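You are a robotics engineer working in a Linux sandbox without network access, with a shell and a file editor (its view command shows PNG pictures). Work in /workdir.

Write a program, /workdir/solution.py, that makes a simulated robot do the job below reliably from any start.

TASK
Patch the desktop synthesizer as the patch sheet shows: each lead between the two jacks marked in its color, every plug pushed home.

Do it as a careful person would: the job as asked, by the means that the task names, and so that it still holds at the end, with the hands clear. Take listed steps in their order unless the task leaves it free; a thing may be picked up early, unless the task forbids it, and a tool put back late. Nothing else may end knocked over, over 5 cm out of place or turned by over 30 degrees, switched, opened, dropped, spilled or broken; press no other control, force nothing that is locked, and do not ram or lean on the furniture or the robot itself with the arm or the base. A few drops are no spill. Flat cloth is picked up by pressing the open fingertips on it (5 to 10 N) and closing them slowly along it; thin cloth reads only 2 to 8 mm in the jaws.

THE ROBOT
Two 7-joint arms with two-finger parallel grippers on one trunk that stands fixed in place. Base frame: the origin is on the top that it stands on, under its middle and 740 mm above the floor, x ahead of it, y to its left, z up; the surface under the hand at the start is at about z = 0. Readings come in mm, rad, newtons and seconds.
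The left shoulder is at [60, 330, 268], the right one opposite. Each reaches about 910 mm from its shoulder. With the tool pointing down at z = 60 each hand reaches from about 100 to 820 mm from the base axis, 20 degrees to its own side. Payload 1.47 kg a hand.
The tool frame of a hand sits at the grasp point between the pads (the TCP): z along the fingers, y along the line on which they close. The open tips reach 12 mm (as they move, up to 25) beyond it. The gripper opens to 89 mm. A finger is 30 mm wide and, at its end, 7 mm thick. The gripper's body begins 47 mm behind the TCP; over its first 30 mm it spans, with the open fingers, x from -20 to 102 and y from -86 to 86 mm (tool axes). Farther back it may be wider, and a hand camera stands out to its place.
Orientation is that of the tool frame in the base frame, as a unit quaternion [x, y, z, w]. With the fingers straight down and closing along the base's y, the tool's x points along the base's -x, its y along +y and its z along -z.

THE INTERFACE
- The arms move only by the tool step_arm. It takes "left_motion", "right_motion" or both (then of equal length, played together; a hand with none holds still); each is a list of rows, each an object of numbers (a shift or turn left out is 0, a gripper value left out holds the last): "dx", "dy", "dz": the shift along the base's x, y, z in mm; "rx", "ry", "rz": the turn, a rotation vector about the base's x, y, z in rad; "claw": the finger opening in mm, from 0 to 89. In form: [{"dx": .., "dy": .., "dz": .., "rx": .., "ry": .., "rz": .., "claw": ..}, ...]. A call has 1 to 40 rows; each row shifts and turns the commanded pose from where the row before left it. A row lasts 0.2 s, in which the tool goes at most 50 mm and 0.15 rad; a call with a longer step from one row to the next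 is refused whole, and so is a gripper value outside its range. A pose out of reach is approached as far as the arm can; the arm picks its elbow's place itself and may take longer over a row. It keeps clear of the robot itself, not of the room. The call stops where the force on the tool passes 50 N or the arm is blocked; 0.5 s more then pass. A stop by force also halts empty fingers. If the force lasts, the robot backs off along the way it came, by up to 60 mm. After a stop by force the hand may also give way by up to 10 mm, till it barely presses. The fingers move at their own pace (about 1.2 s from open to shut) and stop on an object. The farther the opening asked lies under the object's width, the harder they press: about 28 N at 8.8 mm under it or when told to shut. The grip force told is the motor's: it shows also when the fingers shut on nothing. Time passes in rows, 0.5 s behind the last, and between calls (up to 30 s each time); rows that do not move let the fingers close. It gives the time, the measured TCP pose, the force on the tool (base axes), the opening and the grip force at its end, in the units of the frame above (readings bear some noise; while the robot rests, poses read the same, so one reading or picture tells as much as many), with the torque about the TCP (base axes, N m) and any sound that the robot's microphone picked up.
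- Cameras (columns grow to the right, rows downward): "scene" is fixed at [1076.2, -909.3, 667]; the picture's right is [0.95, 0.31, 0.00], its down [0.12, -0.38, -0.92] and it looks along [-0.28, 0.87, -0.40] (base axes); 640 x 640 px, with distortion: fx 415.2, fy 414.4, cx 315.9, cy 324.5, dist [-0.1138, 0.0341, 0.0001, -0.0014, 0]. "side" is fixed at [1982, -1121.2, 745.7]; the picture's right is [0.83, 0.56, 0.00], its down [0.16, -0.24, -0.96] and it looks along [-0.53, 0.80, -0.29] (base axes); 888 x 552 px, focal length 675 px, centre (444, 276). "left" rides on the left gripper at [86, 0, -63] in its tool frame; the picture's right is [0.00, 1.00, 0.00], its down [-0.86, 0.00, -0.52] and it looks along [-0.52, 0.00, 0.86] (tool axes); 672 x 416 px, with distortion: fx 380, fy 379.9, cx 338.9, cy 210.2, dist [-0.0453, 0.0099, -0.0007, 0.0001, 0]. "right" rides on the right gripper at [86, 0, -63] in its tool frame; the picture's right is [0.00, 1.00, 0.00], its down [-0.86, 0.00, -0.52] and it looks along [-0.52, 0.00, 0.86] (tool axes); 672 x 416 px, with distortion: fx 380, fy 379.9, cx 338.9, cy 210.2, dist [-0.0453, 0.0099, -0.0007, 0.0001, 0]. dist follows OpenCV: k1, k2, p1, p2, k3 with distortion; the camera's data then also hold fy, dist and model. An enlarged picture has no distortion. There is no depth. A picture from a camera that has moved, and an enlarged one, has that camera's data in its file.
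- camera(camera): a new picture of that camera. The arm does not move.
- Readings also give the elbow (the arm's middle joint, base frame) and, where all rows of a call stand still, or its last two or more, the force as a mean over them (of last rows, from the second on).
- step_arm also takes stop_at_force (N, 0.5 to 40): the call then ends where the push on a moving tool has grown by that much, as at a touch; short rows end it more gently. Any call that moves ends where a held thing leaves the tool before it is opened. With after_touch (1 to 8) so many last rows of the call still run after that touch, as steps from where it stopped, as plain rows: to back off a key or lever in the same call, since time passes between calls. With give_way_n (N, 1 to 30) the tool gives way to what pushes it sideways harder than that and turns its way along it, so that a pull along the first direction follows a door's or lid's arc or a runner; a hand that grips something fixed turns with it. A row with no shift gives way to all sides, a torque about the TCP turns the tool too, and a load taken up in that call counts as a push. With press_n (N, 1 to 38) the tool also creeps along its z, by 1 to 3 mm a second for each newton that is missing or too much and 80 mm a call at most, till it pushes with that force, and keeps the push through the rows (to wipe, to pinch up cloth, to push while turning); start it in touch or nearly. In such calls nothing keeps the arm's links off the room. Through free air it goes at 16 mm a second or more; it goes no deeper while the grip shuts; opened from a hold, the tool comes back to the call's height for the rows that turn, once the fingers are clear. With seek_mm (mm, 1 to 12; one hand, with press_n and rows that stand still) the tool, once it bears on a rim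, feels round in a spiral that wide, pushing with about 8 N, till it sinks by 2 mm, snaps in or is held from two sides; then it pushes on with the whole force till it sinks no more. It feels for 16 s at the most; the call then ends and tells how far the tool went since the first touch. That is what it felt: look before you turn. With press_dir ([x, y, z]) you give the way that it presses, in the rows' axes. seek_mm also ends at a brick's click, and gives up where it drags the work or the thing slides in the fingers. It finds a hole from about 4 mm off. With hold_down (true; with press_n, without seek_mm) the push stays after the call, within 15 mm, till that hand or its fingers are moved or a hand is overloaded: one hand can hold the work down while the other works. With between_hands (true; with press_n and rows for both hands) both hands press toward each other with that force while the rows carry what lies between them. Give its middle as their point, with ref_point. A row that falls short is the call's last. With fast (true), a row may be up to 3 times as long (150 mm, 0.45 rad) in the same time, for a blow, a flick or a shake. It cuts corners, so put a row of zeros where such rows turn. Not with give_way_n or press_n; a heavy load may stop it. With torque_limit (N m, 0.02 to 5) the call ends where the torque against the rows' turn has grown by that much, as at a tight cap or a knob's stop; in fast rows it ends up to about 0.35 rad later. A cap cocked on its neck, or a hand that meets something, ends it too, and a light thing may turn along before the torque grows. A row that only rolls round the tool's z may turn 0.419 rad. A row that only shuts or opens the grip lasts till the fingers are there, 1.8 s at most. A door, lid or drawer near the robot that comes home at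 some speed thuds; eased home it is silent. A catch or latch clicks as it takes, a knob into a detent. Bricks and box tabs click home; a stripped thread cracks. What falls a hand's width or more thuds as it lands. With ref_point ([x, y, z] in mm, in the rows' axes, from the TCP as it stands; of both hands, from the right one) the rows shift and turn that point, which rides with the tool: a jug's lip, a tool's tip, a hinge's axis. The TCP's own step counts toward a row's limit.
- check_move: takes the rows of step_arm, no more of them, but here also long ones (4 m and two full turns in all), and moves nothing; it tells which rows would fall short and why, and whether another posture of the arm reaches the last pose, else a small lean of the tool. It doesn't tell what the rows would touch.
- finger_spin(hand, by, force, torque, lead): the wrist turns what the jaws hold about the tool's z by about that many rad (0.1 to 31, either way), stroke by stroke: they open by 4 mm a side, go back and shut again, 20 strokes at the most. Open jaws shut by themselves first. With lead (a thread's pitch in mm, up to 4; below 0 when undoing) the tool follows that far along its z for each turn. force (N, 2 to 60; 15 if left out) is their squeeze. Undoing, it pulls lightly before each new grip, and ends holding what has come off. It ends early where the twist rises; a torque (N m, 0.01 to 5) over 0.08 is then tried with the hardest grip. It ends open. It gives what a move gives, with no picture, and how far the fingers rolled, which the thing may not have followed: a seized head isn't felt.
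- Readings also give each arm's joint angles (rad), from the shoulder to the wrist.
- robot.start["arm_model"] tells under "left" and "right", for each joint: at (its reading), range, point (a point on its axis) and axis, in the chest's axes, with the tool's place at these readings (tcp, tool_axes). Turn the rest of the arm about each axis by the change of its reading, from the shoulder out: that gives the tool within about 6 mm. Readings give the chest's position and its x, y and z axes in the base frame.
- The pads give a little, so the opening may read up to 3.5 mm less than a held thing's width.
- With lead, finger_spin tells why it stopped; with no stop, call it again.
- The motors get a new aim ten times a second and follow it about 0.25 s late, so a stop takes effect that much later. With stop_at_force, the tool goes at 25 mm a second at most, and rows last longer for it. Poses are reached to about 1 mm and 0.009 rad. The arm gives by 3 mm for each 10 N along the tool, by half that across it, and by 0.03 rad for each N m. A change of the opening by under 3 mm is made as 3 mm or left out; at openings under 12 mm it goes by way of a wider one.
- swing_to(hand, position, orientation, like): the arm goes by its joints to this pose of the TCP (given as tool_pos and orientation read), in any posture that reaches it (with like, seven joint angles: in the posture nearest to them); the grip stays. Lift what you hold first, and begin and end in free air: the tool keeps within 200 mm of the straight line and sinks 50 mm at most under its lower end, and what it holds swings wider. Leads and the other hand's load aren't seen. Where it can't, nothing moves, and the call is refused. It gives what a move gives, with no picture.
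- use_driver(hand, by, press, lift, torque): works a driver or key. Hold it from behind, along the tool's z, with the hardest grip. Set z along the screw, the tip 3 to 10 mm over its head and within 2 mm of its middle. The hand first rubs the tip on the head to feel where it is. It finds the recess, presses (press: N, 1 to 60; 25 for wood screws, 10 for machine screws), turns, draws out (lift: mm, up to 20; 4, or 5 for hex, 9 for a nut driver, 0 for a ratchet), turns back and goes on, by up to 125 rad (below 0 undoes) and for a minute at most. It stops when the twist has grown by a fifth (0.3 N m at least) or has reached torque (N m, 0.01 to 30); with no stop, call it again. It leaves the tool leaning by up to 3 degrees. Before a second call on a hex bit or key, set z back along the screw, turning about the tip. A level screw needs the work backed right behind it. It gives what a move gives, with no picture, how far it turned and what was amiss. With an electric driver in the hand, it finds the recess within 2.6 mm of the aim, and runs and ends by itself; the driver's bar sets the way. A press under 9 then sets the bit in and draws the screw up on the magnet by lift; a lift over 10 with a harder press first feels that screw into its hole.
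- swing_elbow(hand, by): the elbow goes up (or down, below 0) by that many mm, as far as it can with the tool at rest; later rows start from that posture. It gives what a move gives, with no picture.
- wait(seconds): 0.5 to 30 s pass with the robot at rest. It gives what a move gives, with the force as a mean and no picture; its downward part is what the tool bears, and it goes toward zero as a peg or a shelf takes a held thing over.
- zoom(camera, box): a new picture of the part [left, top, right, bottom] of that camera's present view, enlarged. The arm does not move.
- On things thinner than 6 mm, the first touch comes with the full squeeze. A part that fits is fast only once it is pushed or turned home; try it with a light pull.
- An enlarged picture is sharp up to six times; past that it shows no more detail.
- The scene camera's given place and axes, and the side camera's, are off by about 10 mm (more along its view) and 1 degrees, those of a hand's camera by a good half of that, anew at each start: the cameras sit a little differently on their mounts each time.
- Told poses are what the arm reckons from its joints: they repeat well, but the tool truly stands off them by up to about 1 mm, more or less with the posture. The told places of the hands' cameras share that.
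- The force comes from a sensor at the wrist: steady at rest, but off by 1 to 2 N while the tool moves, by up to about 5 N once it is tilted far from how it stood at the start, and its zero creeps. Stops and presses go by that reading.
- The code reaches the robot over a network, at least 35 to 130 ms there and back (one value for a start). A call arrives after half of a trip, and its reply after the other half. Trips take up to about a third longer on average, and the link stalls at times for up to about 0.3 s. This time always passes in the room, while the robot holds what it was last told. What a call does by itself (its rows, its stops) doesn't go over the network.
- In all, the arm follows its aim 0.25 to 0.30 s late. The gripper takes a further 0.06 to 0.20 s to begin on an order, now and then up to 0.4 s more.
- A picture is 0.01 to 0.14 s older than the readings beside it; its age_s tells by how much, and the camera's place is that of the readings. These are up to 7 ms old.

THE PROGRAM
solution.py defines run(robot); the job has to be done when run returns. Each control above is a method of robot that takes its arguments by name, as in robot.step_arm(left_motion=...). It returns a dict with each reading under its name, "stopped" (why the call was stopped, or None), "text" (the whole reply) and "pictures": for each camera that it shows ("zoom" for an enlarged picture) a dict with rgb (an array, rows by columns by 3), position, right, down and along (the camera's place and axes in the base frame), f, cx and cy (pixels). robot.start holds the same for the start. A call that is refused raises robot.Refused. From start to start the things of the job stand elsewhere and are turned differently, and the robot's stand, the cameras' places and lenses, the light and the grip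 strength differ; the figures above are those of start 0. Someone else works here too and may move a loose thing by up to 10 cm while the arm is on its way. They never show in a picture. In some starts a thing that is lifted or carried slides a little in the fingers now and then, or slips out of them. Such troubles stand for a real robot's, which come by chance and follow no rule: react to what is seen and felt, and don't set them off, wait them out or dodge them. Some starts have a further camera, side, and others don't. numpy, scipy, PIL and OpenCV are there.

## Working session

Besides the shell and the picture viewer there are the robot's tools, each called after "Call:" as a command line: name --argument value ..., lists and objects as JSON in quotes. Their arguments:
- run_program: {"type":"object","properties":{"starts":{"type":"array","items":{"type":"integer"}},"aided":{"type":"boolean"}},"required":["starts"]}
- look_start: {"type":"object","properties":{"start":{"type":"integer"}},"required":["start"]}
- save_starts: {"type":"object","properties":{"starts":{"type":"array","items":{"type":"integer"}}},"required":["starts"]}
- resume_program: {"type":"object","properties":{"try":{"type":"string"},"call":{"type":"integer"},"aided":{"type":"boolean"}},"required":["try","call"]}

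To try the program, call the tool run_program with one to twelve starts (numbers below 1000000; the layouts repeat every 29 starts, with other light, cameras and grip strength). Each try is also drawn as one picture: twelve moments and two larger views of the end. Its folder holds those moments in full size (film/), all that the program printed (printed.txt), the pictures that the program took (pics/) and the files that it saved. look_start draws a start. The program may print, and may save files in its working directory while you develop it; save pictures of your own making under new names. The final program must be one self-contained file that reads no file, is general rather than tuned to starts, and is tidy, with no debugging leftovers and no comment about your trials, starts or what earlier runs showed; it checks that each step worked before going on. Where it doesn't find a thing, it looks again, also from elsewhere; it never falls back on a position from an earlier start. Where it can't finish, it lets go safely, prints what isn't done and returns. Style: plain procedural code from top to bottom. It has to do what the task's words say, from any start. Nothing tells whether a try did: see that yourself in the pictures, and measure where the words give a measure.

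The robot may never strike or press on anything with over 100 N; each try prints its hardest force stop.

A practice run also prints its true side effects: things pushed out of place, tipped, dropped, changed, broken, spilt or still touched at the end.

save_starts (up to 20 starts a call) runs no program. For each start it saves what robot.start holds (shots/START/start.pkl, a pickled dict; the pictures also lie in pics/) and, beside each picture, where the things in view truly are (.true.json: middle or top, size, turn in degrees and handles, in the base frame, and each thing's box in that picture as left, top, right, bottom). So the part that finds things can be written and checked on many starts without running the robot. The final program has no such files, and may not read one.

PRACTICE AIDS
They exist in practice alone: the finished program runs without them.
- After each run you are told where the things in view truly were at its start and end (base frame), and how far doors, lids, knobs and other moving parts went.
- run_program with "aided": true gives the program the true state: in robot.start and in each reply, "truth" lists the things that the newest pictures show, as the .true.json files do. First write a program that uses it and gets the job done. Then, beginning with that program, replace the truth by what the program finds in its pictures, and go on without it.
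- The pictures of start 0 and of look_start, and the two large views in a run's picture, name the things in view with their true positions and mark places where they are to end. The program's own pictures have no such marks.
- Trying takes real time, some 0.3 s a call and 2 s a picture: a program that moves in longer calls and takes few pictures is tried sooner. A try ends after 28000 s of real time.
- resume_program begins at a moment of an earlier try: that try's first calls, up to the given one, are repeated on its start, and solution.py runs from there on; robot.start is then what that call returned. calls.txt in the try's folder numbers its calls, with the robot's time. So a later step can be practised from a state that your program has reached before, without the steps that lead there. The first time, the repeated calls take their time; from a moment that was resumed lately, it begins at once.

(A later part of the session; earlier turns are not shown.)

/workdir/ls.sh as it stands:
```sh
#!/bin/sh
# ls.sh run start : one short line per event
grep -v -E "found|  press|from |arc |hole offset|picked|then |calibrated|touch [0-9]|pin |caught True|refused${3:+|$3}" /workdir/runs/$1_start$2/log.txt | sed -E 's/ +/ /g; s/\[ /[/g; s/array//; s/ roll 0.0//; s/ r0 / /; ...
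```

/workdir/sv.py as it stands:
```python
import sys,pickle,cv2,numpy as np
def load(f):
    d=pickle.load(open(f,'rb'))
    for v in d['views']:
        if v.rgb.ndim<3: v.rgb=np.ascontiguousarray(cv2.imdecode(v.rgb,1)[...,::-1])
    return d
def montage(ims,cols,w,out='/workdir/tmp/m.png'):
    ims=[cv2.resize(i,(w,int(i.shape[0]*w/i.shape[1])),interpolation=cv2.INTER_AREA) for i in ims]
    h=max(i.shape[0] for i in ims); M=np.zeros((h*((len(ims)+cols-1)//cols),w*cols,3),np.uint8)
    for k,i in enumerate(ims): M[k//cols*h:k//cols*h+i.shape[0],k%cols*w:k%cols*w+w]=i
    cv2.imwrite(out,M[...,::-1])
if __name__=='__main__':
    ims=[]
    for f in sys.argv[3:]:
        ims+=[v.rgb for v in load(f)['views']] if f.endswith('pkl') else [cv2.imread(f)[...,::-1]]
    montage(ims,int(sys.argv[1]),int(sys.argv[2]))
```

```bash
cd /workdir && R=runs/031_start300; python3 sv.py 2 900 $R/s1373_pink.jpg $R/s1487_fail_purple.jpg $R/s1560_fail_purple.jpg $R/s1854_fail_white.jpg; cp tmp/m.png tmp/m1.png; sed -n '/^1426/,/^1575/p' $R/log.txt | cut -c1-170; ls $R/views | awk '$1>"14" && $1<"19"' | tr '\n' ' '; grep -n -A12 -B6 'thud' $R/calls.txt | cut -c1-200 | head -40
```

```text
1426.6   seen 0.91 [-273.3  137.1  -35. ] yaw 83 dip -3 off 1 
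1426.6   plan purple r j12 3.4 t55 r0 yaw -20 H 345 rest [-186 -130  -41] -160
1446.1   picked  F [0.3 0.3 0.1] w11.2
1487.5 The purple lead: the jack is not where it was
1487.5   == fail_purple 10 real 2550 cpu 112
1487.5   SOUND ['heard: thud']
1560.0   found purple 0.78 [-168.1  -95.5  -57. ] [-0.9  0.1 -0.4]
1560.0   found purple 0.68 [ 118.7 -106.6  -51.5] [ 0.7  0.6 -0.5]
1560.0 The purple lead: no way to take a plug of the purple lead
1560.0   == fail_purple 10 real 2612 cpu 117
1575.6   found purple 0.80 [-165.3  -97.3  -50.7] [-0.9  0.1 -0.4]
1426_plug.pkl 1516_check.pkl 1543_check.pkl 1560_search.pkl 1575_search.pkl 1594_plug.pkl 1658_tip.pkl 1714_plug.pkl 1749_tip.pkl 1803_plug.pkl 
```

View /workdir/tmp/m1.png

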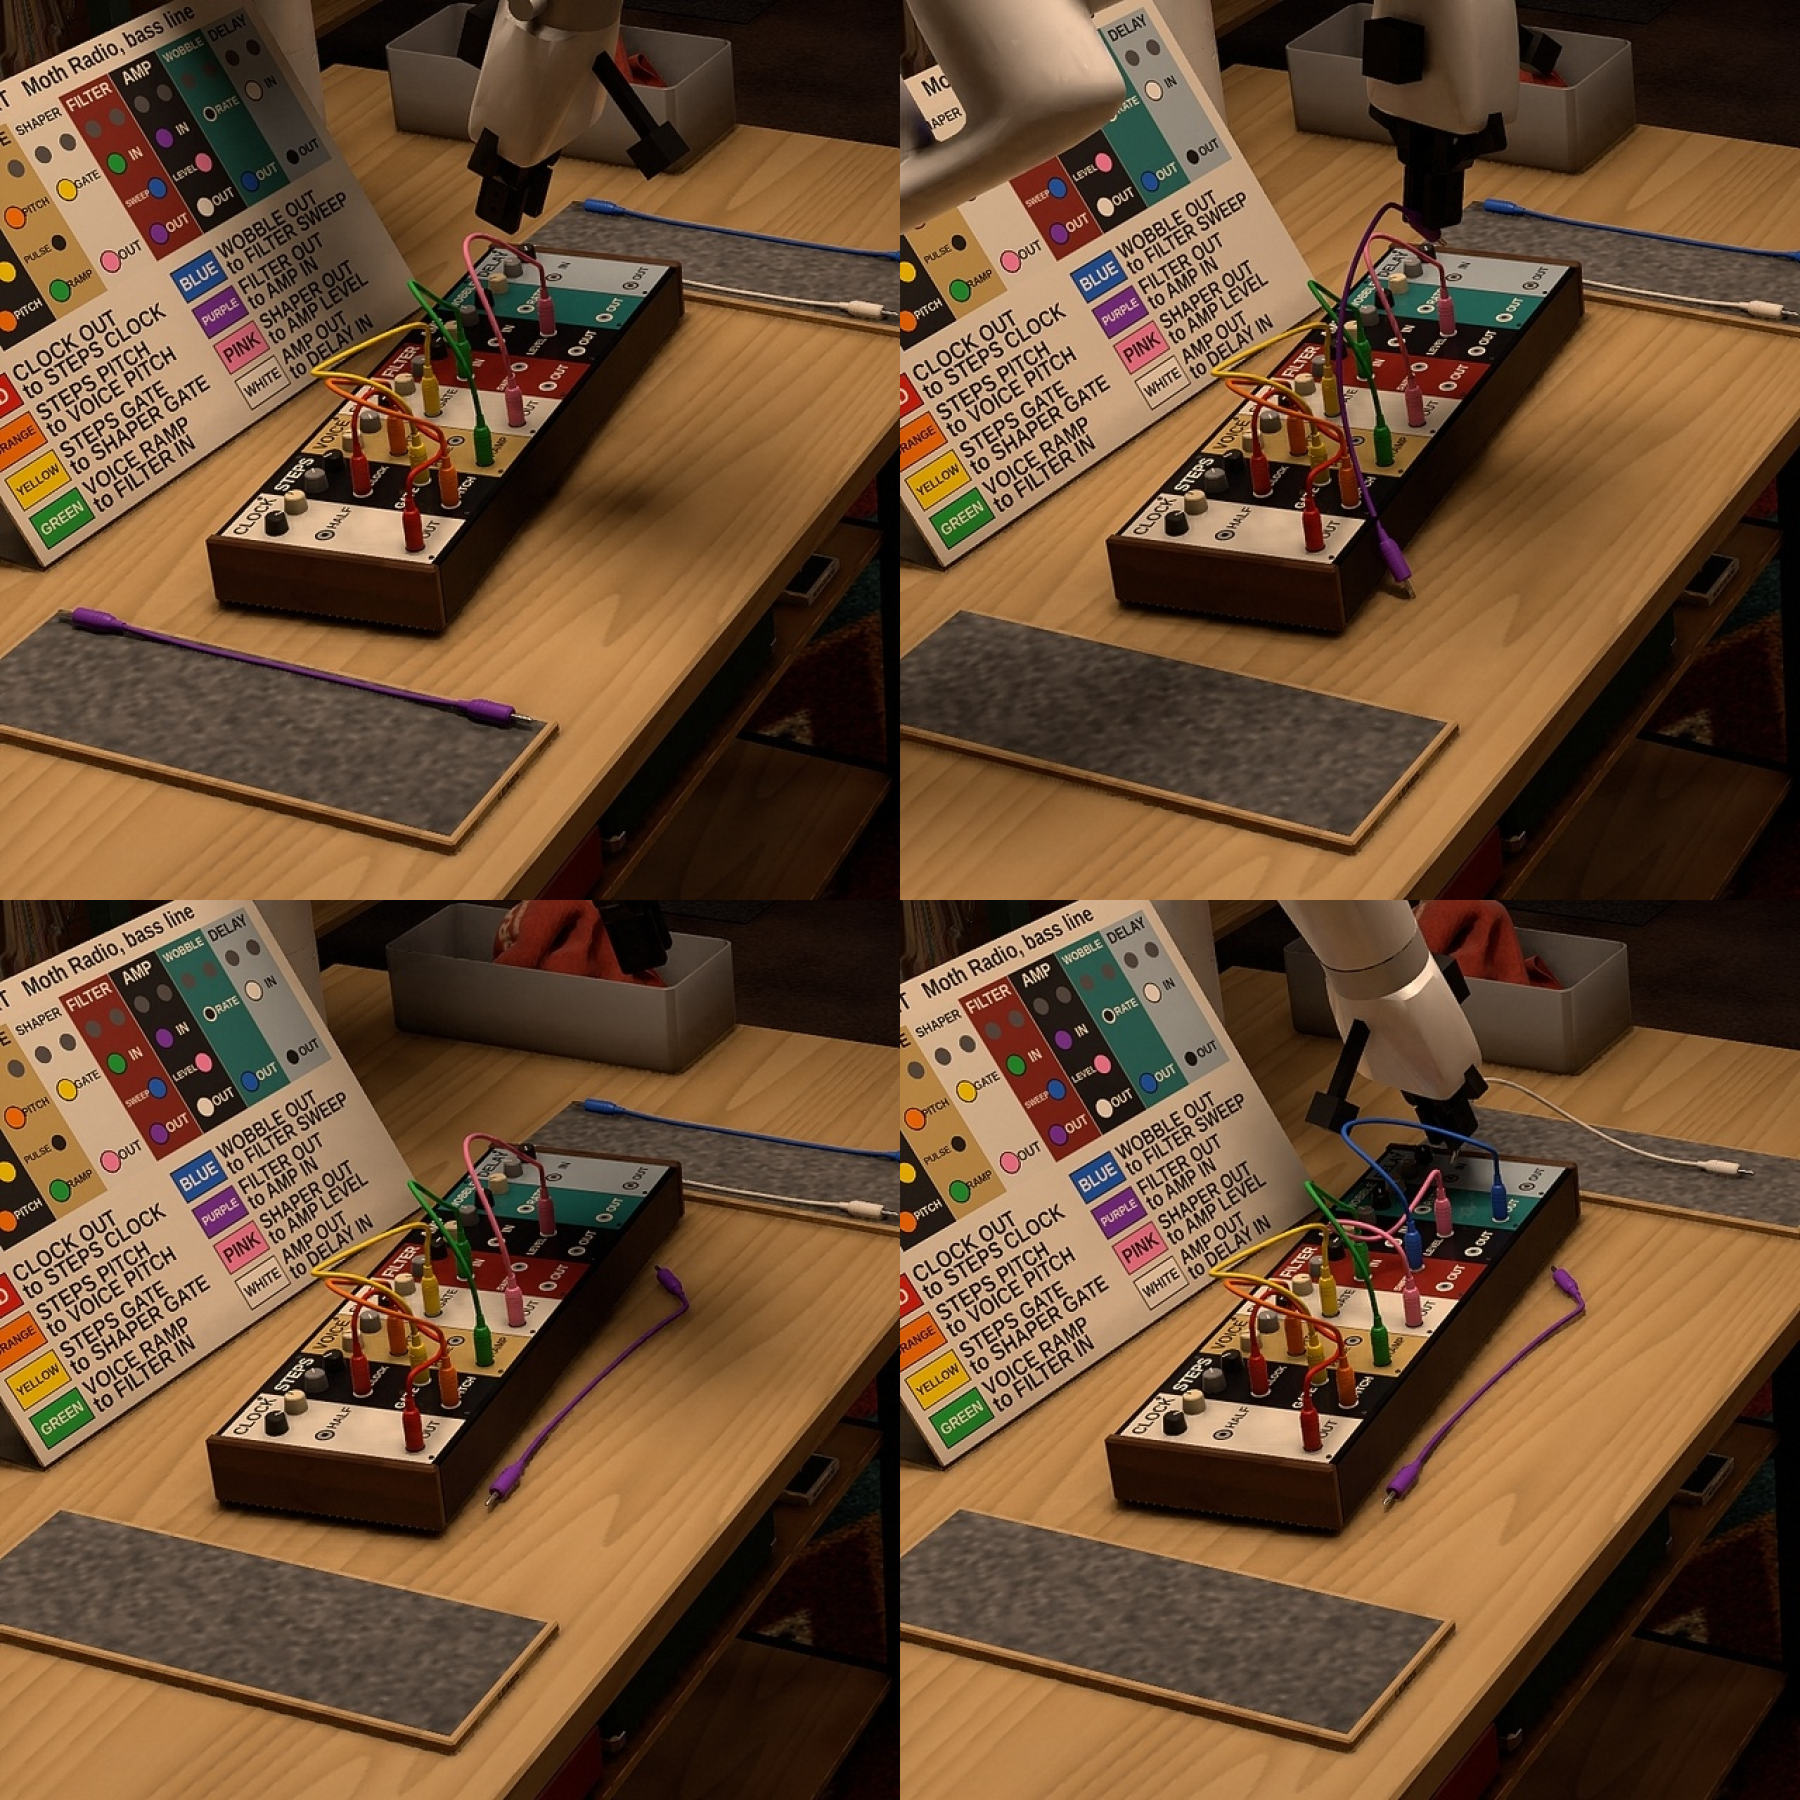

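```bash
cd /workdir && ./ls.sh 031 293 'rock|sideways| == ' | awk '$1>=1150' | cut -c1-100 | head -70; ls runs/031_start293/*.jpg | xargs -n1 basename | tr '\n' ' '
```

```text
1164 seen 0.96 [358 -220 -36] yaw -86 dip -6 off 5 
1164 pink r j14 4 t55 yaw 60 H 540 rest [-73 -162 -41] -140
1178 seen 0.90 [345 70 -34] yaw 92 dip -2 off 2 
1303 pink l j9 0 t55 yaw -120 H 135 
1334 ! the pink plug is not where it was
1351 pink l j9 0 t51 yaw 140 H 135 
1364 seen 0.96 [15 -143 -33] yaw 120 dip 38 off 0 
1378 ! the fingers got no good hold of the plug (0 mm)
1409 pink l j9 1 t58 r13 yaw 140 H 135 
1423 seen 0.95 [36 -170 -34] yaw 169 dip 32 off 0 
1438 ! the fingers got no good hold of the plug (0 mm)
1450 green r j10 3 t55 yaw 20 H 470 rest [-122 -157 -41] -130
1483 seen 0.97 [-324 -252 -35] yaw -89 dip 9 off 4 err [-0 -1 1] 9 deg
1492 touched at [-0 0 1]
1569 STOP stopped in row 4 (right hand): the held thing left the tool; the commanded pose is now the
1571 ! the fingers have no good hold of the plug (0 mm)
1614 green l j10 4 t55 r32 yaw 20 H 345 rest [-122 -157 -41] -130
1638 seen 0.79 [-171 -195 -39] yaw -116 dip -9 off 1 err [-1 -0 1] 23 deg
1638 ! no way to take a plug of the green lead
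1739 ! no way to take a plug of the green lead
1744 yellow move right 4.70 [([311., 132])]
1772 seen 0.89 [314 69 -36] yaw 92 dip -1 off 3 err [-0 -0 0] 1 deg
1808 yellow r j8 3 t55 yaw 20 H 540 rest [-176 -157 -41] -130
1822 seen 0.94 [312 131 -43] yaw 92 dip 8 off 2 err [-1 0 -0] 0 deg
1944 stuck F [-0 -8 4] w11.2
1948 regrip F [0 -3 0] w11.2
1961 stuck F [-2 -14 3] w11.2
1966 regrip F [0 -4 0] w11.2
1979 stuck F [-0 -15 3] w11.2
1979 ! the plug did not go home
1980 While laying it down: the hand was stopped: stopped in row 2 (right hand): the force on the too
2194 yellow l j8 2 t54 yaw 20 H 345 rest [-176 -157 -41] -130
2214 seen 0.97 [-184 -158 -39] yaw -114 dip 21 off 1 err [-0 0 0] 3 deg
2237 felt 6 21 [-167 -122 222] F [1 -1 -2] the force on the tool changed by as much as was asked; th
2238 ! the hand was stopped: stopped in row 3 (left hand): the force on the tool changed by as much 
2263 yellow l j8 3 t55 r15 yaw 20 H 345 rest [-176 -157 -41] -130
2273 seen 0.96 [-187 -158 -37] yaw -112 dip 27 off 3 err [-0 -0 0] 2 deg
2296 felt 6 21 [-171 -126 214] F [1 -1 -2 ] the force on the tool changed by as much as was asked; t
2298 ! the hand was stopped: stopped in row 3 (left hand): the force on the tool changed by as much 
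2322 orange r j5 2 t54 yaw 160 H 345 rest [-18 -194 -41] -70
2353 seen 0.91 [-356 39 -34] yaw 90 dip -2 off 1 err [-3 0 1] 2 deg
2454 orange l j4 0 t55 yaw -60 H 135 
2474 seen 0.98 [-5 -188 -41] yaw -93 dip 16 off 13 err [-0 -0 -0] 0 deg
2546 red r j1 2 t55 yaw 160 H 345 rest [-14 -164 -41] -30
2580 seen 0.95 [-292 40 -36] yaw 90 dip -1 off 1 err [-2 1 0] 1 deg
2678 red l j2 1 t55 yaw 160 H 225 
2696 seen 0.98 [-2 -170 -43] yaw -37 dip 8 off 13 err [-1 -0 -1 ] 1 deg
2879 pink l j9 1 t55 r26 yaw 100 H 135 
2897 seen 0.94 [22 -196 -36] yaw -161 dip 44 off 1 
3197 ! no way to take a plug of the green lead
3446 enough
s0254_white.jpg s0385_white.jpg s0462_white.jpg s0600_white.jpg s0731_blue.jpg s0801_blue.jpg s0903_blue.jpg s1034_purple.jpg s1131_purple.jpg s1303_pink.jpg s1334_fail_pink.jpg s1378_fail_pink.jpg s1438_fail_pink.jpg s1571_fail_green.jpg s1638_fail_green.jpg s1739_fail_green.jpg s1808_yellow.jpg s1979_fail_yellow.jpg s2237_felt.jpg s2238_fail_yellow.jpg s2296_felt.jpg s2298_fail_yellow.jpg s2454_orange.jpg s2546_orange.jpg s2678_red.jpg s2807_red.jpg s2964_pink.jpg s3197_fail_green.jpg 
```

```bash
cd /workdir && ./ls.sh 031 303 'rock|sideways| == ' | awk '$1<=560 || $1>1750' | cut -c1-100 | head -70; ls runs/031_start303/*.jpg | xargs -n1 basename | tr '\n' ' '
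```

```text
172 white r j15 6 t55 r-31 yaw 80 H 345 rest [-116 -164 -41] -150
206 seen 0.90 [245 -239 -41] yaw -99 dip 14 off 15 
206 white move right 7.27 [([281., 113])]
230 seen 0.91 [275 49 -36] yaw 85 dip 3 off 0 
271 white r j15 5 t55 yaw 80 H 345 rest [-116 -164 -41] -150
282 seen 0.83 [281 110 -42] yaw 84 dip 5 off 2 
392 white r j18 2 t55 r16 yaw 20 H 150 
412 seen 0.86 [-63 -172 -42] yaw 169 dip -6 off 53 
412 white move right 6.57 [([-145., -30])]
449 white r j18 1 t55 yaw 20 H 135 
468 seen 0.73 [-127 -40 -6] yaw 85 dip 66 off 25 
468 ! no way to take a plug of the white lead
496 ! no way to take a plug of the white lead
512 ! no way to take a plug of the white lead
516 blue r j17 3 t55 yaw 80 H 345 rest [-62 -164 -41] -150
544 seen 0.91 [342 -250 -35] yaw -95 dip -3 off 3 err [-1 -0 0] 3 deg
1762 caught False sunk 3.39
1787 orange r j5 4 t54 yaw 20 H 345 rest [-257 -130 -41] -140
1821 seen 0.94 [-376 98 -34] yaw 82 dip -3 off 1 err [-1 -0 1] 3 deg
1878 ! the jack is not where it was
1917 orange l j5 4 t55 yaw 20 H 345 rest [-257 -130 -41] -140
1943 seen 0.97 [-317 158 -39] yaw 101 dip 18 off 3 err [-0 0 0] 1 deg
2043 orange l j4 0 t55 yaw -120 H 172 
2055 seen 0.95 [-252 -155 -40] yaw -123 dip 18 off 25 err [0 -1 -0] 1 deg
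2055 check d would fall short: row 9 (row 9: the arm would meet the robot's body; short by 28 mm and
2080 ! the fingers got no good hold of the plug (0 mm)
2126 orange r j4 0 t55 yaw -120 H 172 
2136 seen 0.96 [-251 -156 -40] yaw -122 dip 19 off 0 err [0 -0 -0] 3 deg
2175 caught False sunk 6.15
2270 red r j2 2 t54 yaw 20 H 345 rest [-332 -100 -32] -150
2291 seen 0.94 [-312 90 -34] yaw 82 dip -2 off 2 err [-1 -0 1] 2 deg
2379 red r j1 0 t55 yaw -140 H 135 
2391 seen 0.97 [-346 -112 -34 ] yaw -145 dip 11 off 19 err [0 -0 -0] 1 deg
2577 synth 12 12 [0 0 0] 0.00
2671 ! no way to take a plug of the white lead
2693 synth 11 11 [0 0 0] 0.00
2759 ! no way to take a plug of the white lead
2792 synth 12 12 [0 0 0] 0.00
2897 Trying another way: the arm does not go that way
2898 Trying another way: the arm does not go that way
2899 Trying another way: the arm does not go that way
2899 ! no free way for the left arm
3033 synth 12 12 [0 0 0] 0.00
3143 ! no way to take a plug of the white lead
3320 enough
s0271_white.jpg s0392_white.jpg s0449_white.jpg s0468_fail_white.jpg s0496_fail_white.jpg s0512_fail_white.jpg s0659_blue.jpg s0763_blue.jpg s0895_purple.jpg s0999_purple.jpg s1152_pink.jpg s1270_pink.jpg s1379_green.jpg s1486_green.jpg s1664_yellow.jpg s1787_yellow.jpg s1878_fail_orange.jpg s2043_orange.jpg s2080_fail_orange.jpg s2270_orange.jpg s2379_red.jpg s2459_red.jpg s2671_fail_white.jpg s2759_fail_white.jpg s2899_fail_white.jpg s3143_fail_white.jpg 
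```

```bash
cd /workdir && R=runs/031_start293; python3 sv.py 3 660 $R/s1303_pink.jpg $R/s1378_fail_pink.jpg $R/s1571_fail_green.jpg $R/s1739_fail_green.jpg $R/s1979_fail_yellow.jpg $R/s2238_fail_yellow.jpg $R/s2454_orange.jpg $R/s2964_pink.jpg $R/s3197_fail_green.jpg
```

```text
(no output)
```

View /workdir/tmp/m.png

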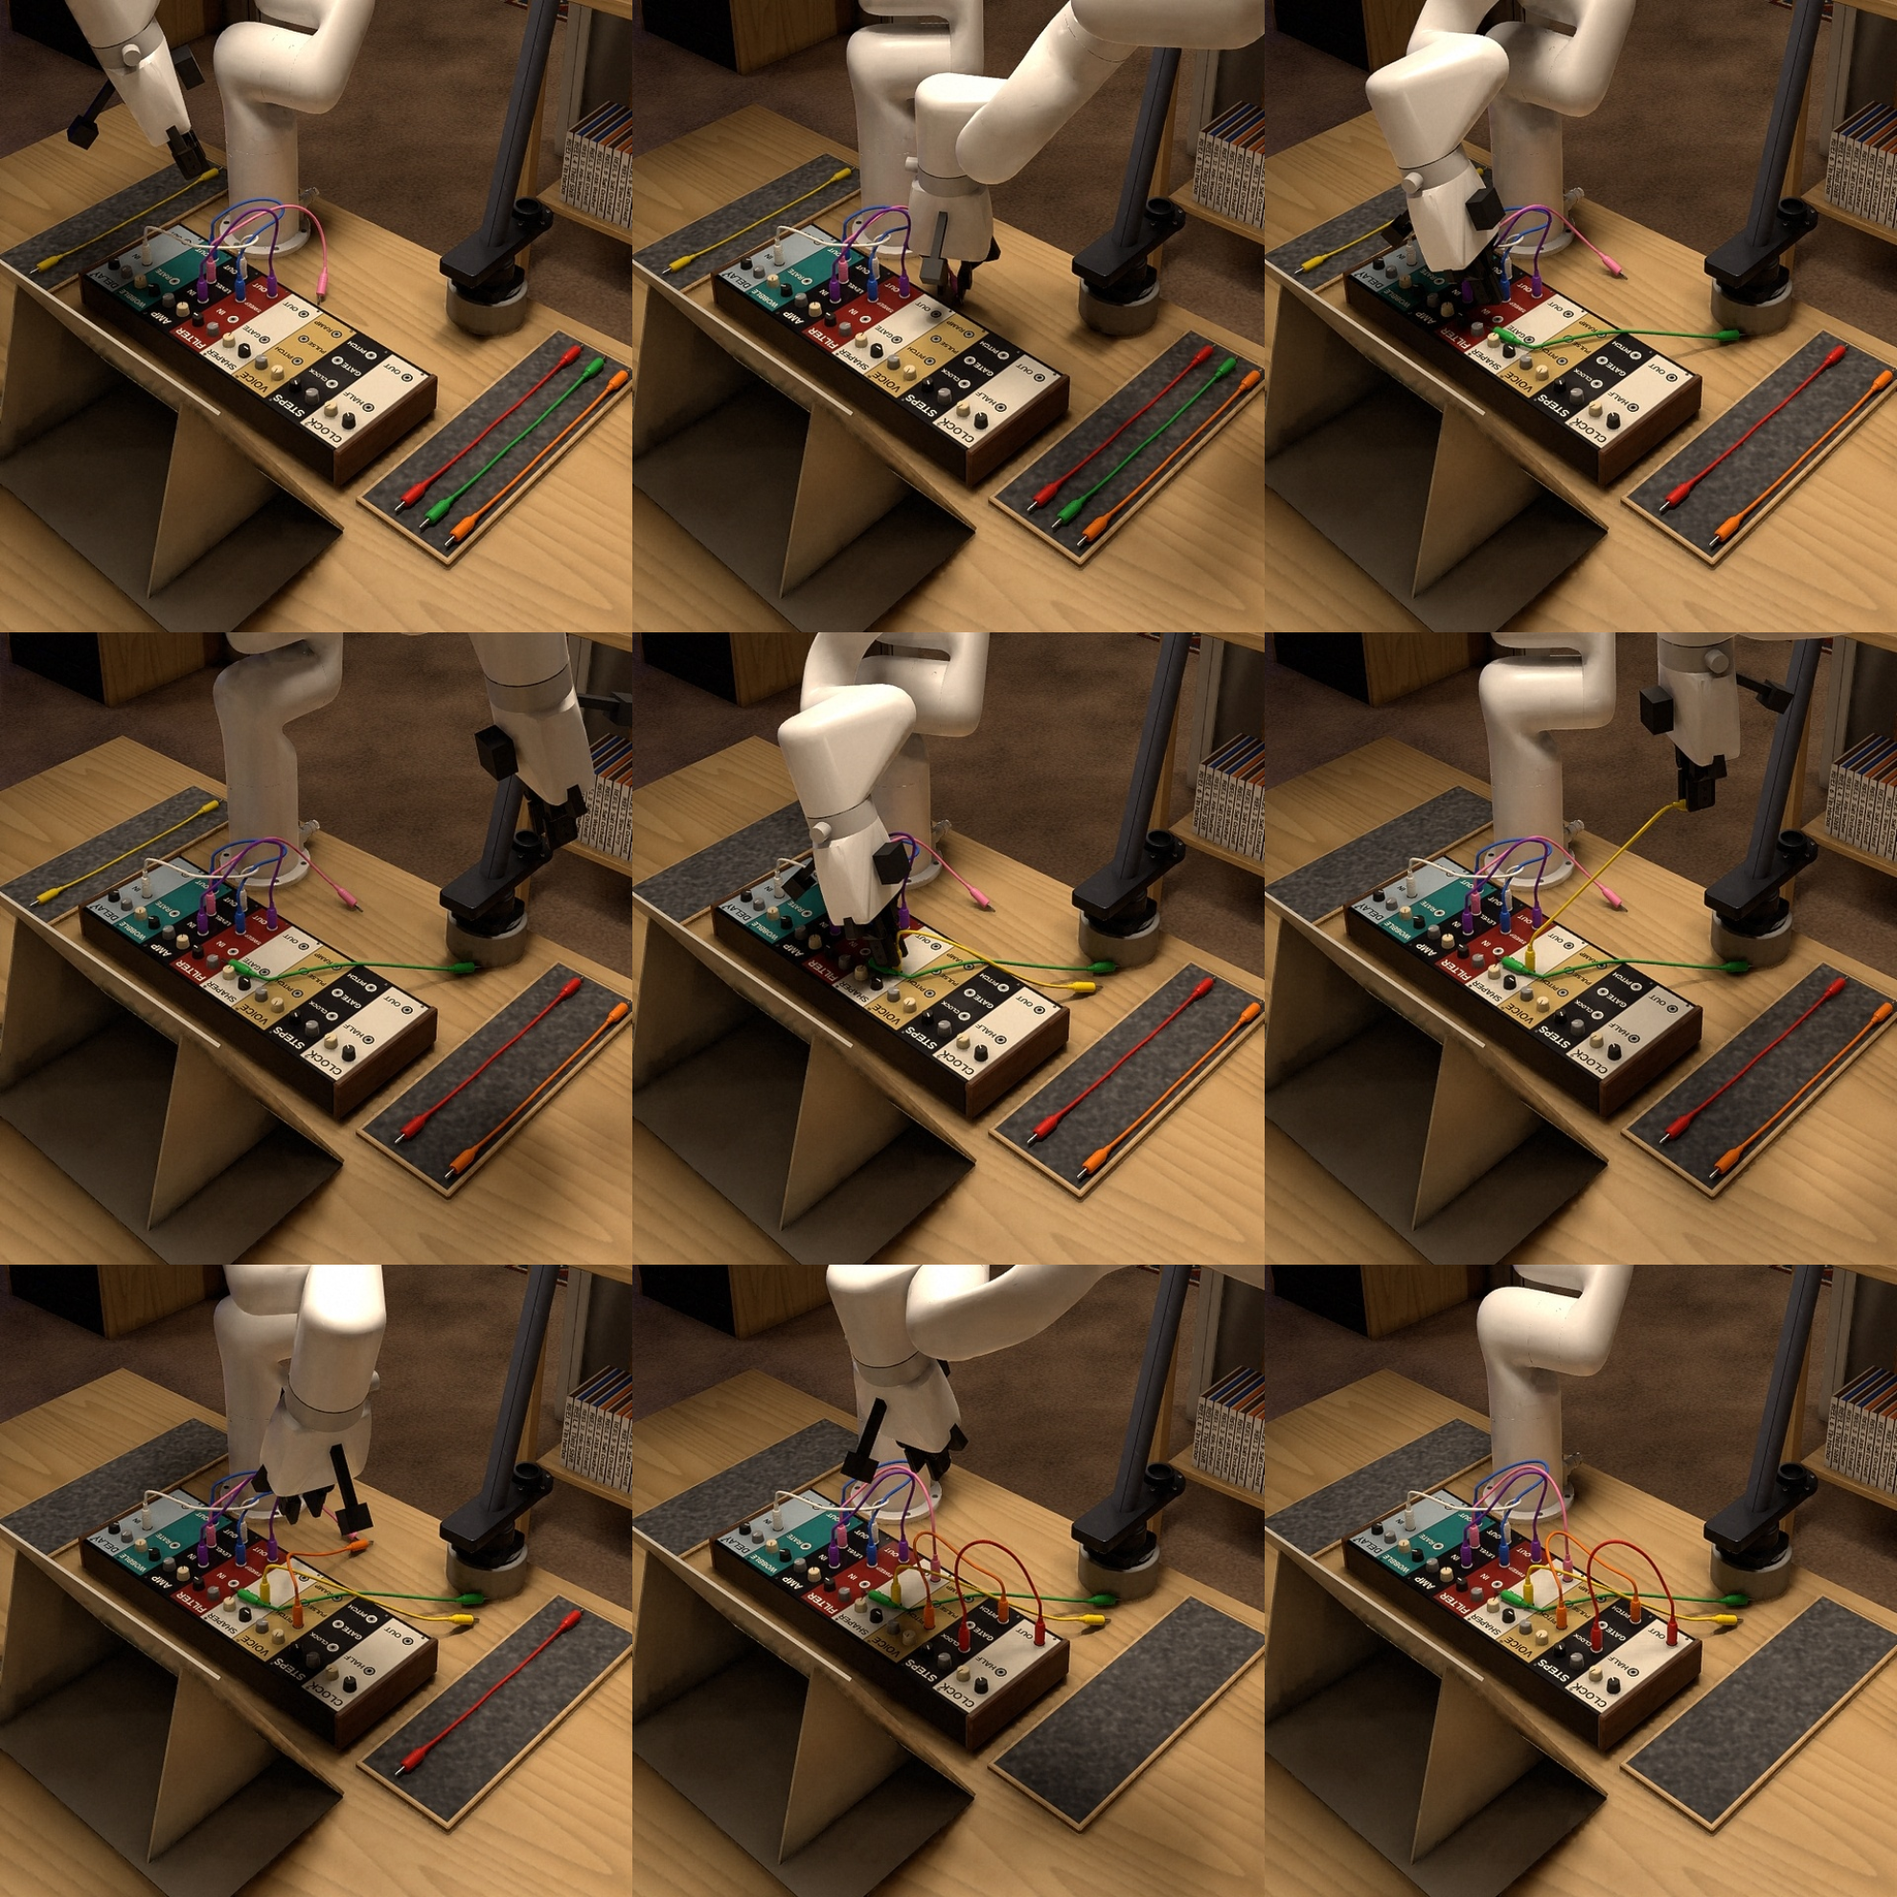

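```bash
cd /workdir && R=runs/031_start303; Q=runs/031_start302; python3 sv.py 3 640 $R/s0392_white.jpg $R/s0449_white.jpg $R/s0512_fail_white.jpg $R/s2459_red.jpg $R/s3143_fail_white.jpg $(ls $Q/s*.jpg | tail -1); ./ls.sh 031 302 'rock|sideways| == ' | awk '$1>2100' | cut -c1-100; ls $Q/views | awk '$1>"21"' | tr '\n' ' '; sed -n '/^1[89]..\./,/^1980/p' runs/031_start293/log.txt | sed -n '/pin /,$p' | cut -c1-90 | awk 'NR%2==1' | head -50
```

```text
2120 white l j15 1 t55 yaw -80 H 225 
2138 seen 0.85 [25 -100 -28 ] yaw -93 dip 51 off 59 
2138 white r j15 0 t44 yaw -100 H 224 
2320 No orange plug shows in STEPS PITCH.
2510 ! no way to take a plug of the orange lead
2734 ! no way to take a plug of the orange lead
2934 ! no way to take a plug of the orange lead
3164 ! no way to take a plug of the orange lead
3330 Trying another way: the arm does not go that way
3400 enough
2132_plug.pkl 2138_plug.pkl 2187_tip.pkl 2239_check.pkl 2267_check.pkl 2292_check.pkl 2320_check.pkl 2339_search.pkl 2361_search.pkl 2384_search.pkl 2396_search.pkl 2422_search.pkl 2441_search.pkl 2460_search.pkl 2477_search.pkl 2510_search.pkl 2547_search.pkl 2561_search.pkl 2584_search.pkl 2604_search.pkl 2635_search.pkl 2655_search.pkl 2667_search.pkl 2715_search.pkl 2734_search.pkl 2771_search.pkl 2785_search.pkl 2808_search.pkl 2823_search.pkl 2854_search.pkl 2873_search.pkl 2885_search.pkl 2914_search.pkl 2934_search.pkl 2955_check.pkl 2967_search.pkl 2993_search.pkl 3016_search.pkl 3028_search.pkl 3054_search.pkl 3071_search.pkl 3101_search.pkl 3131_search.pkl 3164_search.pkl 3200_search.pkl 3215_search.pkl 3239_search.pkl 3257_search.pkl 3289_search.pkl 3309_search.pkl 3322_search.pkl 3380_search.pkl 3400_search.pkl tables.pkl 1912.4   pin 1.53 [16.1  0.6 38.3]
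1920.1   arc [-16.   -0.7  26.2]  F [-10.8   0.2   4.6] w11.2
1923.1   arc [-6.6 -0.6 28.7]  F [-7.7 -0.8  2.9] w11.2
1926.0   arc [ 1.3 -1.  29. ]  F [-6.4 -0.1  2.8] w11.2
1927.5     rock 2.14 [ 2.  -5.1  4.3]
1931.9   from 15.46
1933.6     press 12.27 [0.1 0.6 2.7] False
1935.4     press 10.41 [-3.1 -1.1 10.9] False
1937.1     press 10.11 [-4.3 -1.8 20.2] False
1938.9     press 9.91 [-3.8 -1.6 27.8] False
1940.7     press 9.73 [ 0.  -1.7 27.8] False
1942.5     press 9.68 [-2.6  0.4 30.8] False
1948.3   regrip  F [ 0.4 -3.9  0.1] w11.2
1949.2     press 11.00 [-0.3  0.   6.2] False
1951.0     press 10.52 [-3.7 -0.2 16. ] False
1952.8     press 10.08 [-2.9 -3.6 24.7] False
1954.6     press 9.87 [-4.5 -4.5 34.3] False
1956.4     press 9.70 [-3.7 -1.8 39.8] False
1958.2     press 9.58 [-0.4 -0.4 39.7] False
1959.9     press 9.58 [-2.  -0.6 42.6] False
1966.2   regrip  F [ 0.2 -4.2  0.2] w11.2
1967.1     press 10.61 [-1.1 -0.1  7.1] False
1968.9     press 9.97 [-4.  -0.6 16.5] False
1970.6     press 9.68 [-4.4 -1.5 25.2] False
1972.4     press 9.29 [-3.  -1.3 32.4] False
1974.2     press 8.65 [-4.1 -1.8 39.6] False
1975.9     press 8.28 [-0.7 -1.9 39.9] False
1977.7     press 7.89 [-0.7  0.9 40.9] False
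1979.5 The yellow lead: the plug did not go home
1980.7 While laying it down: the hand was stopped: stopped in row 2 (right hand): the forc
```

View /workdir/tmp/m.png

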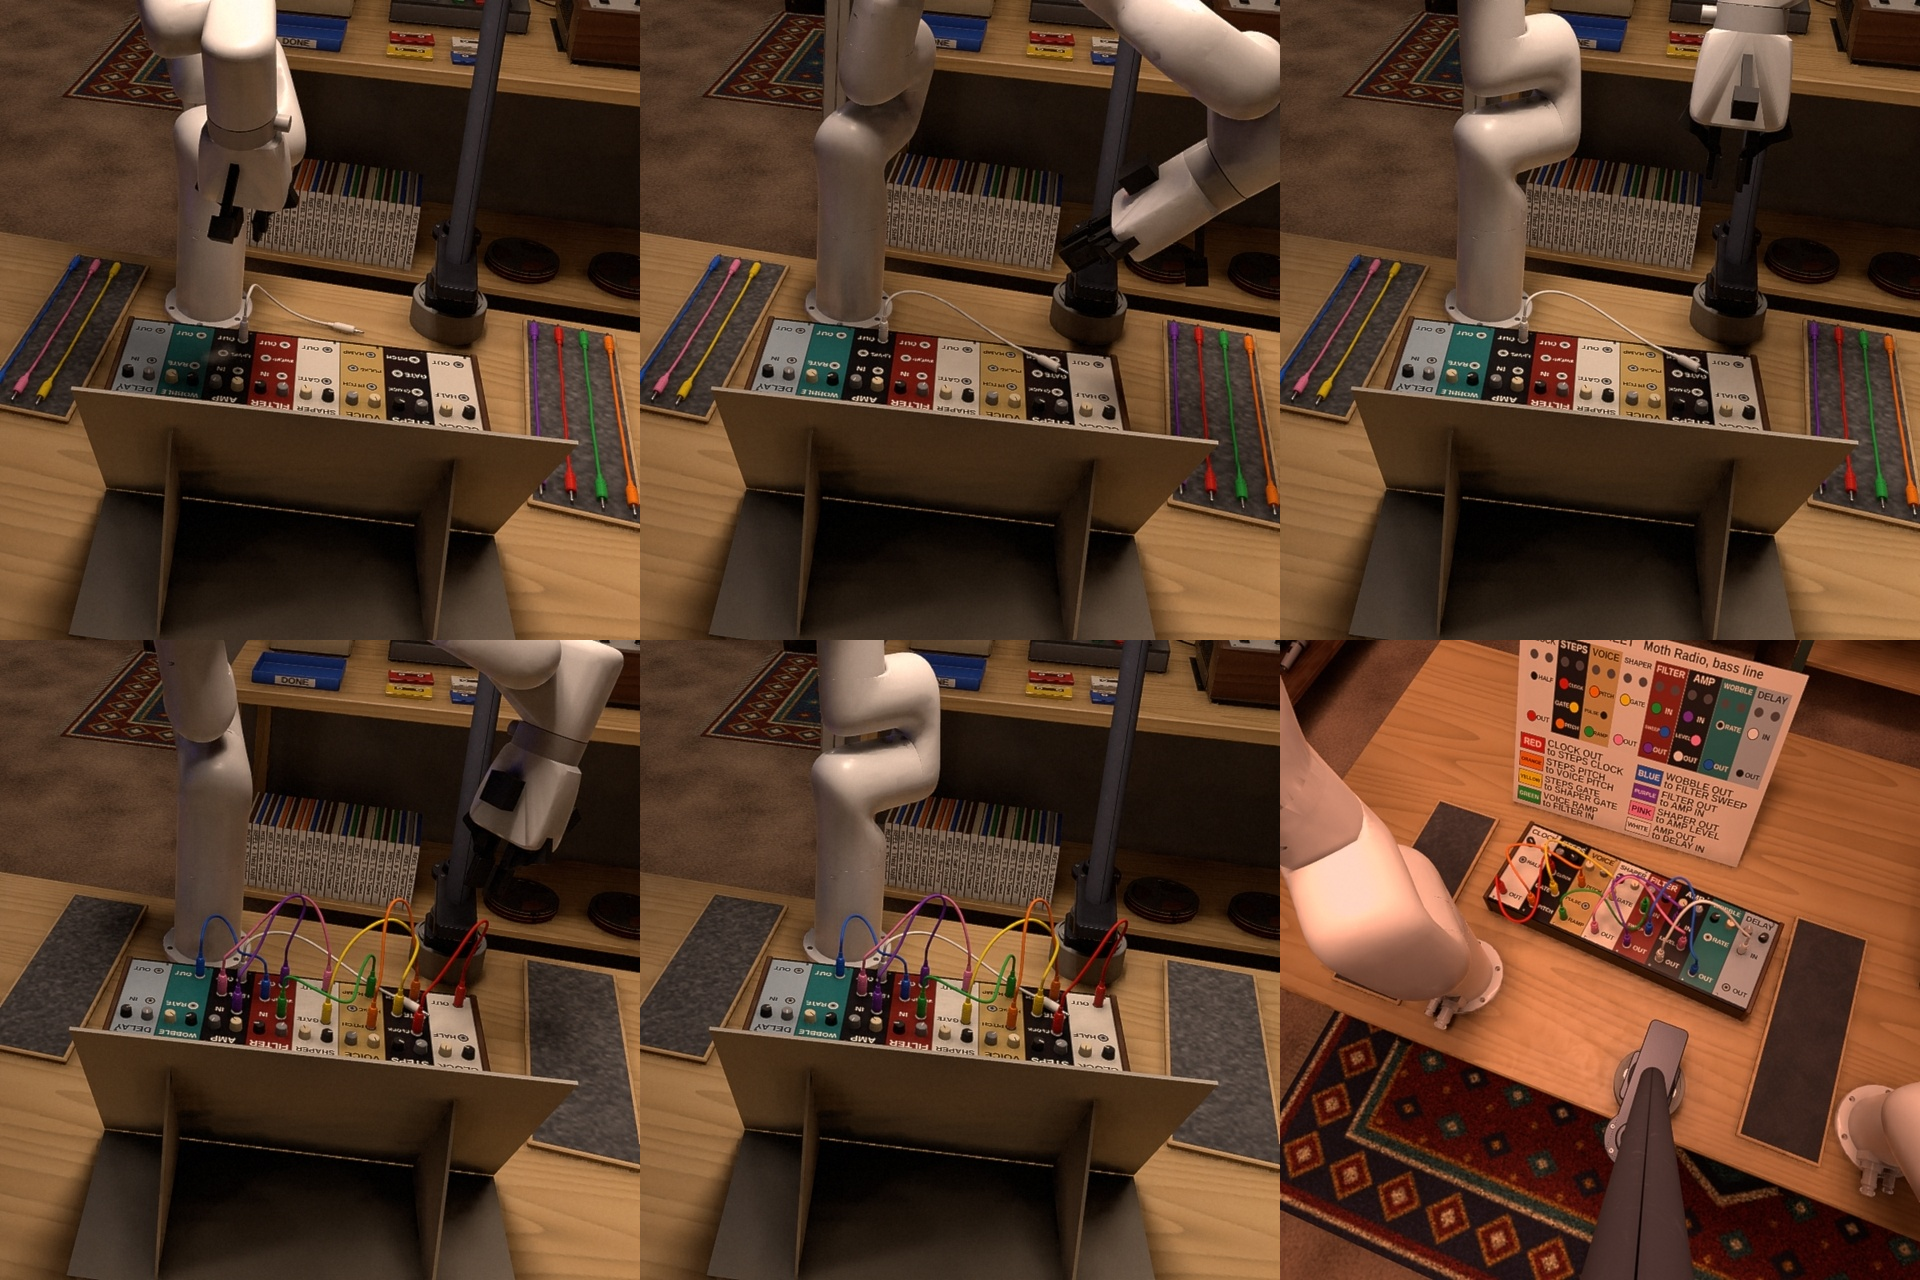

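```bash
cd /workdir && f(){ echo "--- $1"; ./ls.sh 031 $1 'rock|sideways| == |hooked' | awk -v a=$2 -v b=$3 '$1>=a && $1<=b' | cut -c1-95; }; f 291 0 1060; f 293 0 600; f 298 0 1150
```

```text
--- 291
189 white r j15 7 t66 yaw 80 H 345 rest [-116 -164 -41] -150
218 seen 0.93 [276 63 -34] yaw 84 dip -7 off 0 
218 ! no way to take a plug of the white lead
291 white r j15 8 t66 yaw 80 H 345 rest [-116 -164 -41] -150
321 seen 0.93 [276 63 -34] yaw 84 dip -8 off 0 
321 white move right 7.93 [([283., 127])]
366 white r j15 6 t55 yaw 160 H 345 rest [282 -19 -32] 10
386 seen 0.92 [282 127 -41] yaw 84 dip 9 off 0 
472 white r j18 1 t55 r-16 yaw 20 H 135 
492 seen 0.89 [283 -42 -32] yaw 41 dip 0 off 24 
492 white move right 6.34 [([272., 18])]
531 white r j18 2 t66 yaw 20 H 135 
540 seen 0.94 [275 13 -28] yaw 48 dip 22 off 6 
578 caught False sunk 7.81
622 caught False sunk 5.43
666 blue r j17 4 t55 yaw 80 H 345 rest [-62 -164 -41] -150
683 seen 0.93 [343 -236 -35] yaw -95 dip -2 off 1 err [-1 -0 0] 2 deg
793 blue l j11 0 t55 yaw -140 H 135 
814 seen 0.95 [-59 -178 -42] yaw -164 dip 16 off 15 err [-0 0 -0] 2 deg
909 ! the plug does not turn in the fingers
939 blue l j11 2 t66 yaw -100 H 135 
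945 seen 0.88 [-44 -168 -43 ] yaw -128 dip 15 off 18 err [-0 0 -3] 3 deg
1014 caught False sunk 2.35
1039 stuck F [-2 -9 7] w11.3
1044 regrip F [3 -11 0] w11.6
1050 stuck F [-0 -4 4] w11.3
1055 regrip F [-0 -6 0] w11.6
--- 293
174 white r j15 7 t66 yaw 60 H 345 rest [-132 -130 -41] -160
207 seen 0.90 [282 68 -34] yaw 92 dip -3 off 1 
207 white move right 6.59 [([280., 130])]
254 white r j15 5 t55 yaw 80 H 345 rest [-116 -164 -41] -150
271 seen 0.90 [279 130 -39] yaw 93 dip 2 off 2 
385 white r j18 2 t55 yaw 20 H 150 
403 seen 0.87 [-62 -173 -43] yaw 171 dip -8 off 55 
403 white move left 4.43 [([-116., -164])]
462 white r j18 2 t55 yaw 20 H 150 
498 seen 0.93 [-114 -168 -39] yaw -171 dip 20 off 5 
548 caught False sunk 5.05
600 blue r j17 4 t55 yaw 80 H 345 rest [-41 -194 -41] -140
--- 298
165 white move right 7.45 roll -0 [([288., 124])]
201 seen 0.92 [285 63 -36] yaw 87 dip 1 off 1 
214 touched at [-0 -1 0]
241 white r j15 5 t55 yaw 80 H 345 rest [-132 -130 -41] -160
254 seen 0.90 [287 123 -43] yaw 88 dip 10 off 1 
359 white r j18 2 t55 yaw 20 H 150 
376 seen 0.84 [-81 -148 -41] yaw 162 dip 5 off 53 
376 white l j18 2 t66 r17 yaw 160 H 175 
467 caught False sunk 3.30
493 blue r j17 5 t55 yaw 80 H 345 rest [-62 -164 -41] -150
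521 seen 0.91 [367 -232 -35] yaw -92 dip -1 off 1 err [-1 -0 0] 1 deg
631 blue l j11 0 t55 yaw -140 H 135 
655 seen 0.95 [-26 -174 -41] yaw 171 dip 26 off 37 err [-0 -0 -0 ] 9 deg
655 blue l j11 2 t66 yaw -180 H 135 
749 ! the plug lies too flat in the fingers
777 blue l j11 1 t55 r15 yaw 140 H 135 
799 seen 0.86 [-21 -174 -39] yaw -143 dip 30 off 5 err [-0 0 -1 ] 8 deg
799 blue l j11 1 t65 yaw -140 H 135 
849 ! the plug lies too flat in the fingers
878 blue l j11 1 t65 yaw -100 H 135 
885 seen 0.93 [-1 -152 -39] yaw -112 dip 17 off 29 err [-0 0 0] 1 deg
949 purple r j13 4 t55 r-17 yaw 20 H 345 rest [-68 -157 -41] -130
975 seen 0.92 [-256 71 -35] yaw 85 dip -2 off 4 
975 purple move right 5.12 roll -0 [([-307., 71])]
993 touched at [-0 0 2]
1017 purple r j13 3 t55 yaw 20 H 345 rest [-68 -157 -41] -130
1027 seen 0.90 [-305 71 -34] yaw 94 dip -4 off 2 
1027 purple r j13 4 t66 yaw 20 H 345 rest [-68 -157 -41] -130
1036 ! no free way for the right arm
1061 purple r j13 4 t54 yaw 20 H 345 rest [-68 -157 -41] -130
1087 seen 0.96 [-275 -218 -38] yaw -83 dip 9 off 3 
1094 touched at [0 0 0]
```

```bash
cd /workdir && f(){ echo "--- $1"; ./ls.sh 031 $1 'rock|sideways| == |hooked' | awk -v a=$2 -v b=$3 '$1>=a && $1<=b' | cut -c1-95; }; f 295 1780 2140; f 307 1790 2550; f 312 1650 1980; f 294 2200 2700
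```

```text
--- 295
1816 ! no way to take a plug of the white lead
1846 white l j18 2 t55 yaw 160 H 345 rest [343 -130 -32] -40
1883 seen 0.83 [274 85 -36] yaw 92 dip -2 off 3 
1986 white l j15 0 t55 yaw -100 H 224 
2002 seen 0.90 [355 -136 -33] yaw -46 dip 7 off 14 
2131 All leads are patched.
--- 307
1811 ! no way to take a plug of the white lead
1862 white l j18 2 t54 yaw 160 H 345 rest [343 -130 -32] -40
1897 seen 0.93 [257 118 -34] yaw 96 dip -4 off 1 
2004 white l j18 0 t55 yaw 0 H 135 
2023 seen 0.90 [248 -80 -34] yaw -82 dip 35 off 54 
2094 stuck F [-1 8 6] w11.2
2099 regrip F [1 2 5] w11.2
2113 stuck F [0 5 13 ] w10.8
2118 regrip F [0 2 3] w11.2
2118 stuck F [0 2 3] w11.2
2118 ! the plug did not go home
2144 white l j18 0 t55 yaw -40 H 135 
2150 seen 0.83 [245 -61 -33] yaw -75 dip 37 off 19 
2186 caught False sunk 4.86
2229 caught False sunk 5.81
2289 white l j18 0 t55 r-13 yaw -80 H 135 
2297 ! no free way for the left arm
2367 white l j18 0 t40 r-9 yaw -80 H 135 
2377 seen 0.88 [242 -56 -31 ] yaw -75 dip 42 off 4 
2377 white l j18 2 t53 r-12 yaw -80 H 135 
2405 white l j18 1 t45 r-21 yaw -80 H 135 
2416 seen 0.90 [242 -56 -30] yaw -75 dip 43 off 2 
2540 All leads are patched.
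--- 312
1680 ! no way to take a plug of the white lead
1710 white l j18 2 t55 yaw 160 H 345 rest [343 -130 -32] -40
1731 seen 0.85 [279 108 -33] yaw 95 dip -7 off 3 
1731 white l j18 2 t55 yaw 160 H 345 rest [343 -130 -32] -40
1745 seen 0.83 [301 -182 -35] yaw -85 dip -1 off 1 
1831 white l j15 0 t55 yaw -100 H 224 
1843 seen 0.90 [355 -137 -33] yaw -48 dip 7 off 14 
1972 All leads are patched.
--- 294
2220 white l j18 2 t54 yaw 20 H 345 rest [40 -157 -41] -130
2237 seen 0.98 [291 -182 -36 ] yaw -82 dip 5 off 0 
2334 white l j15 1 t55 yaw -80 H 225 
2351 seen 0.87 [39 -94 -28] yaw -61 dip 51 off 63 
2360 touched at [-0 -0 14 ]
2364 ! the fingers got no good hold of the plug (0 mm)
2429 ! no way to take a plug of the white lead
2453 ! no way to take a plug of the white lead
2511 ! no way to take a plug of the white lead
2548 white r j15 1 t27 r12 yaw -100 H 224 
2565 seen 0.74 [39 -94 -30 ] yaw -63 dip 54 off 6 
2695 All leads are patched.
```

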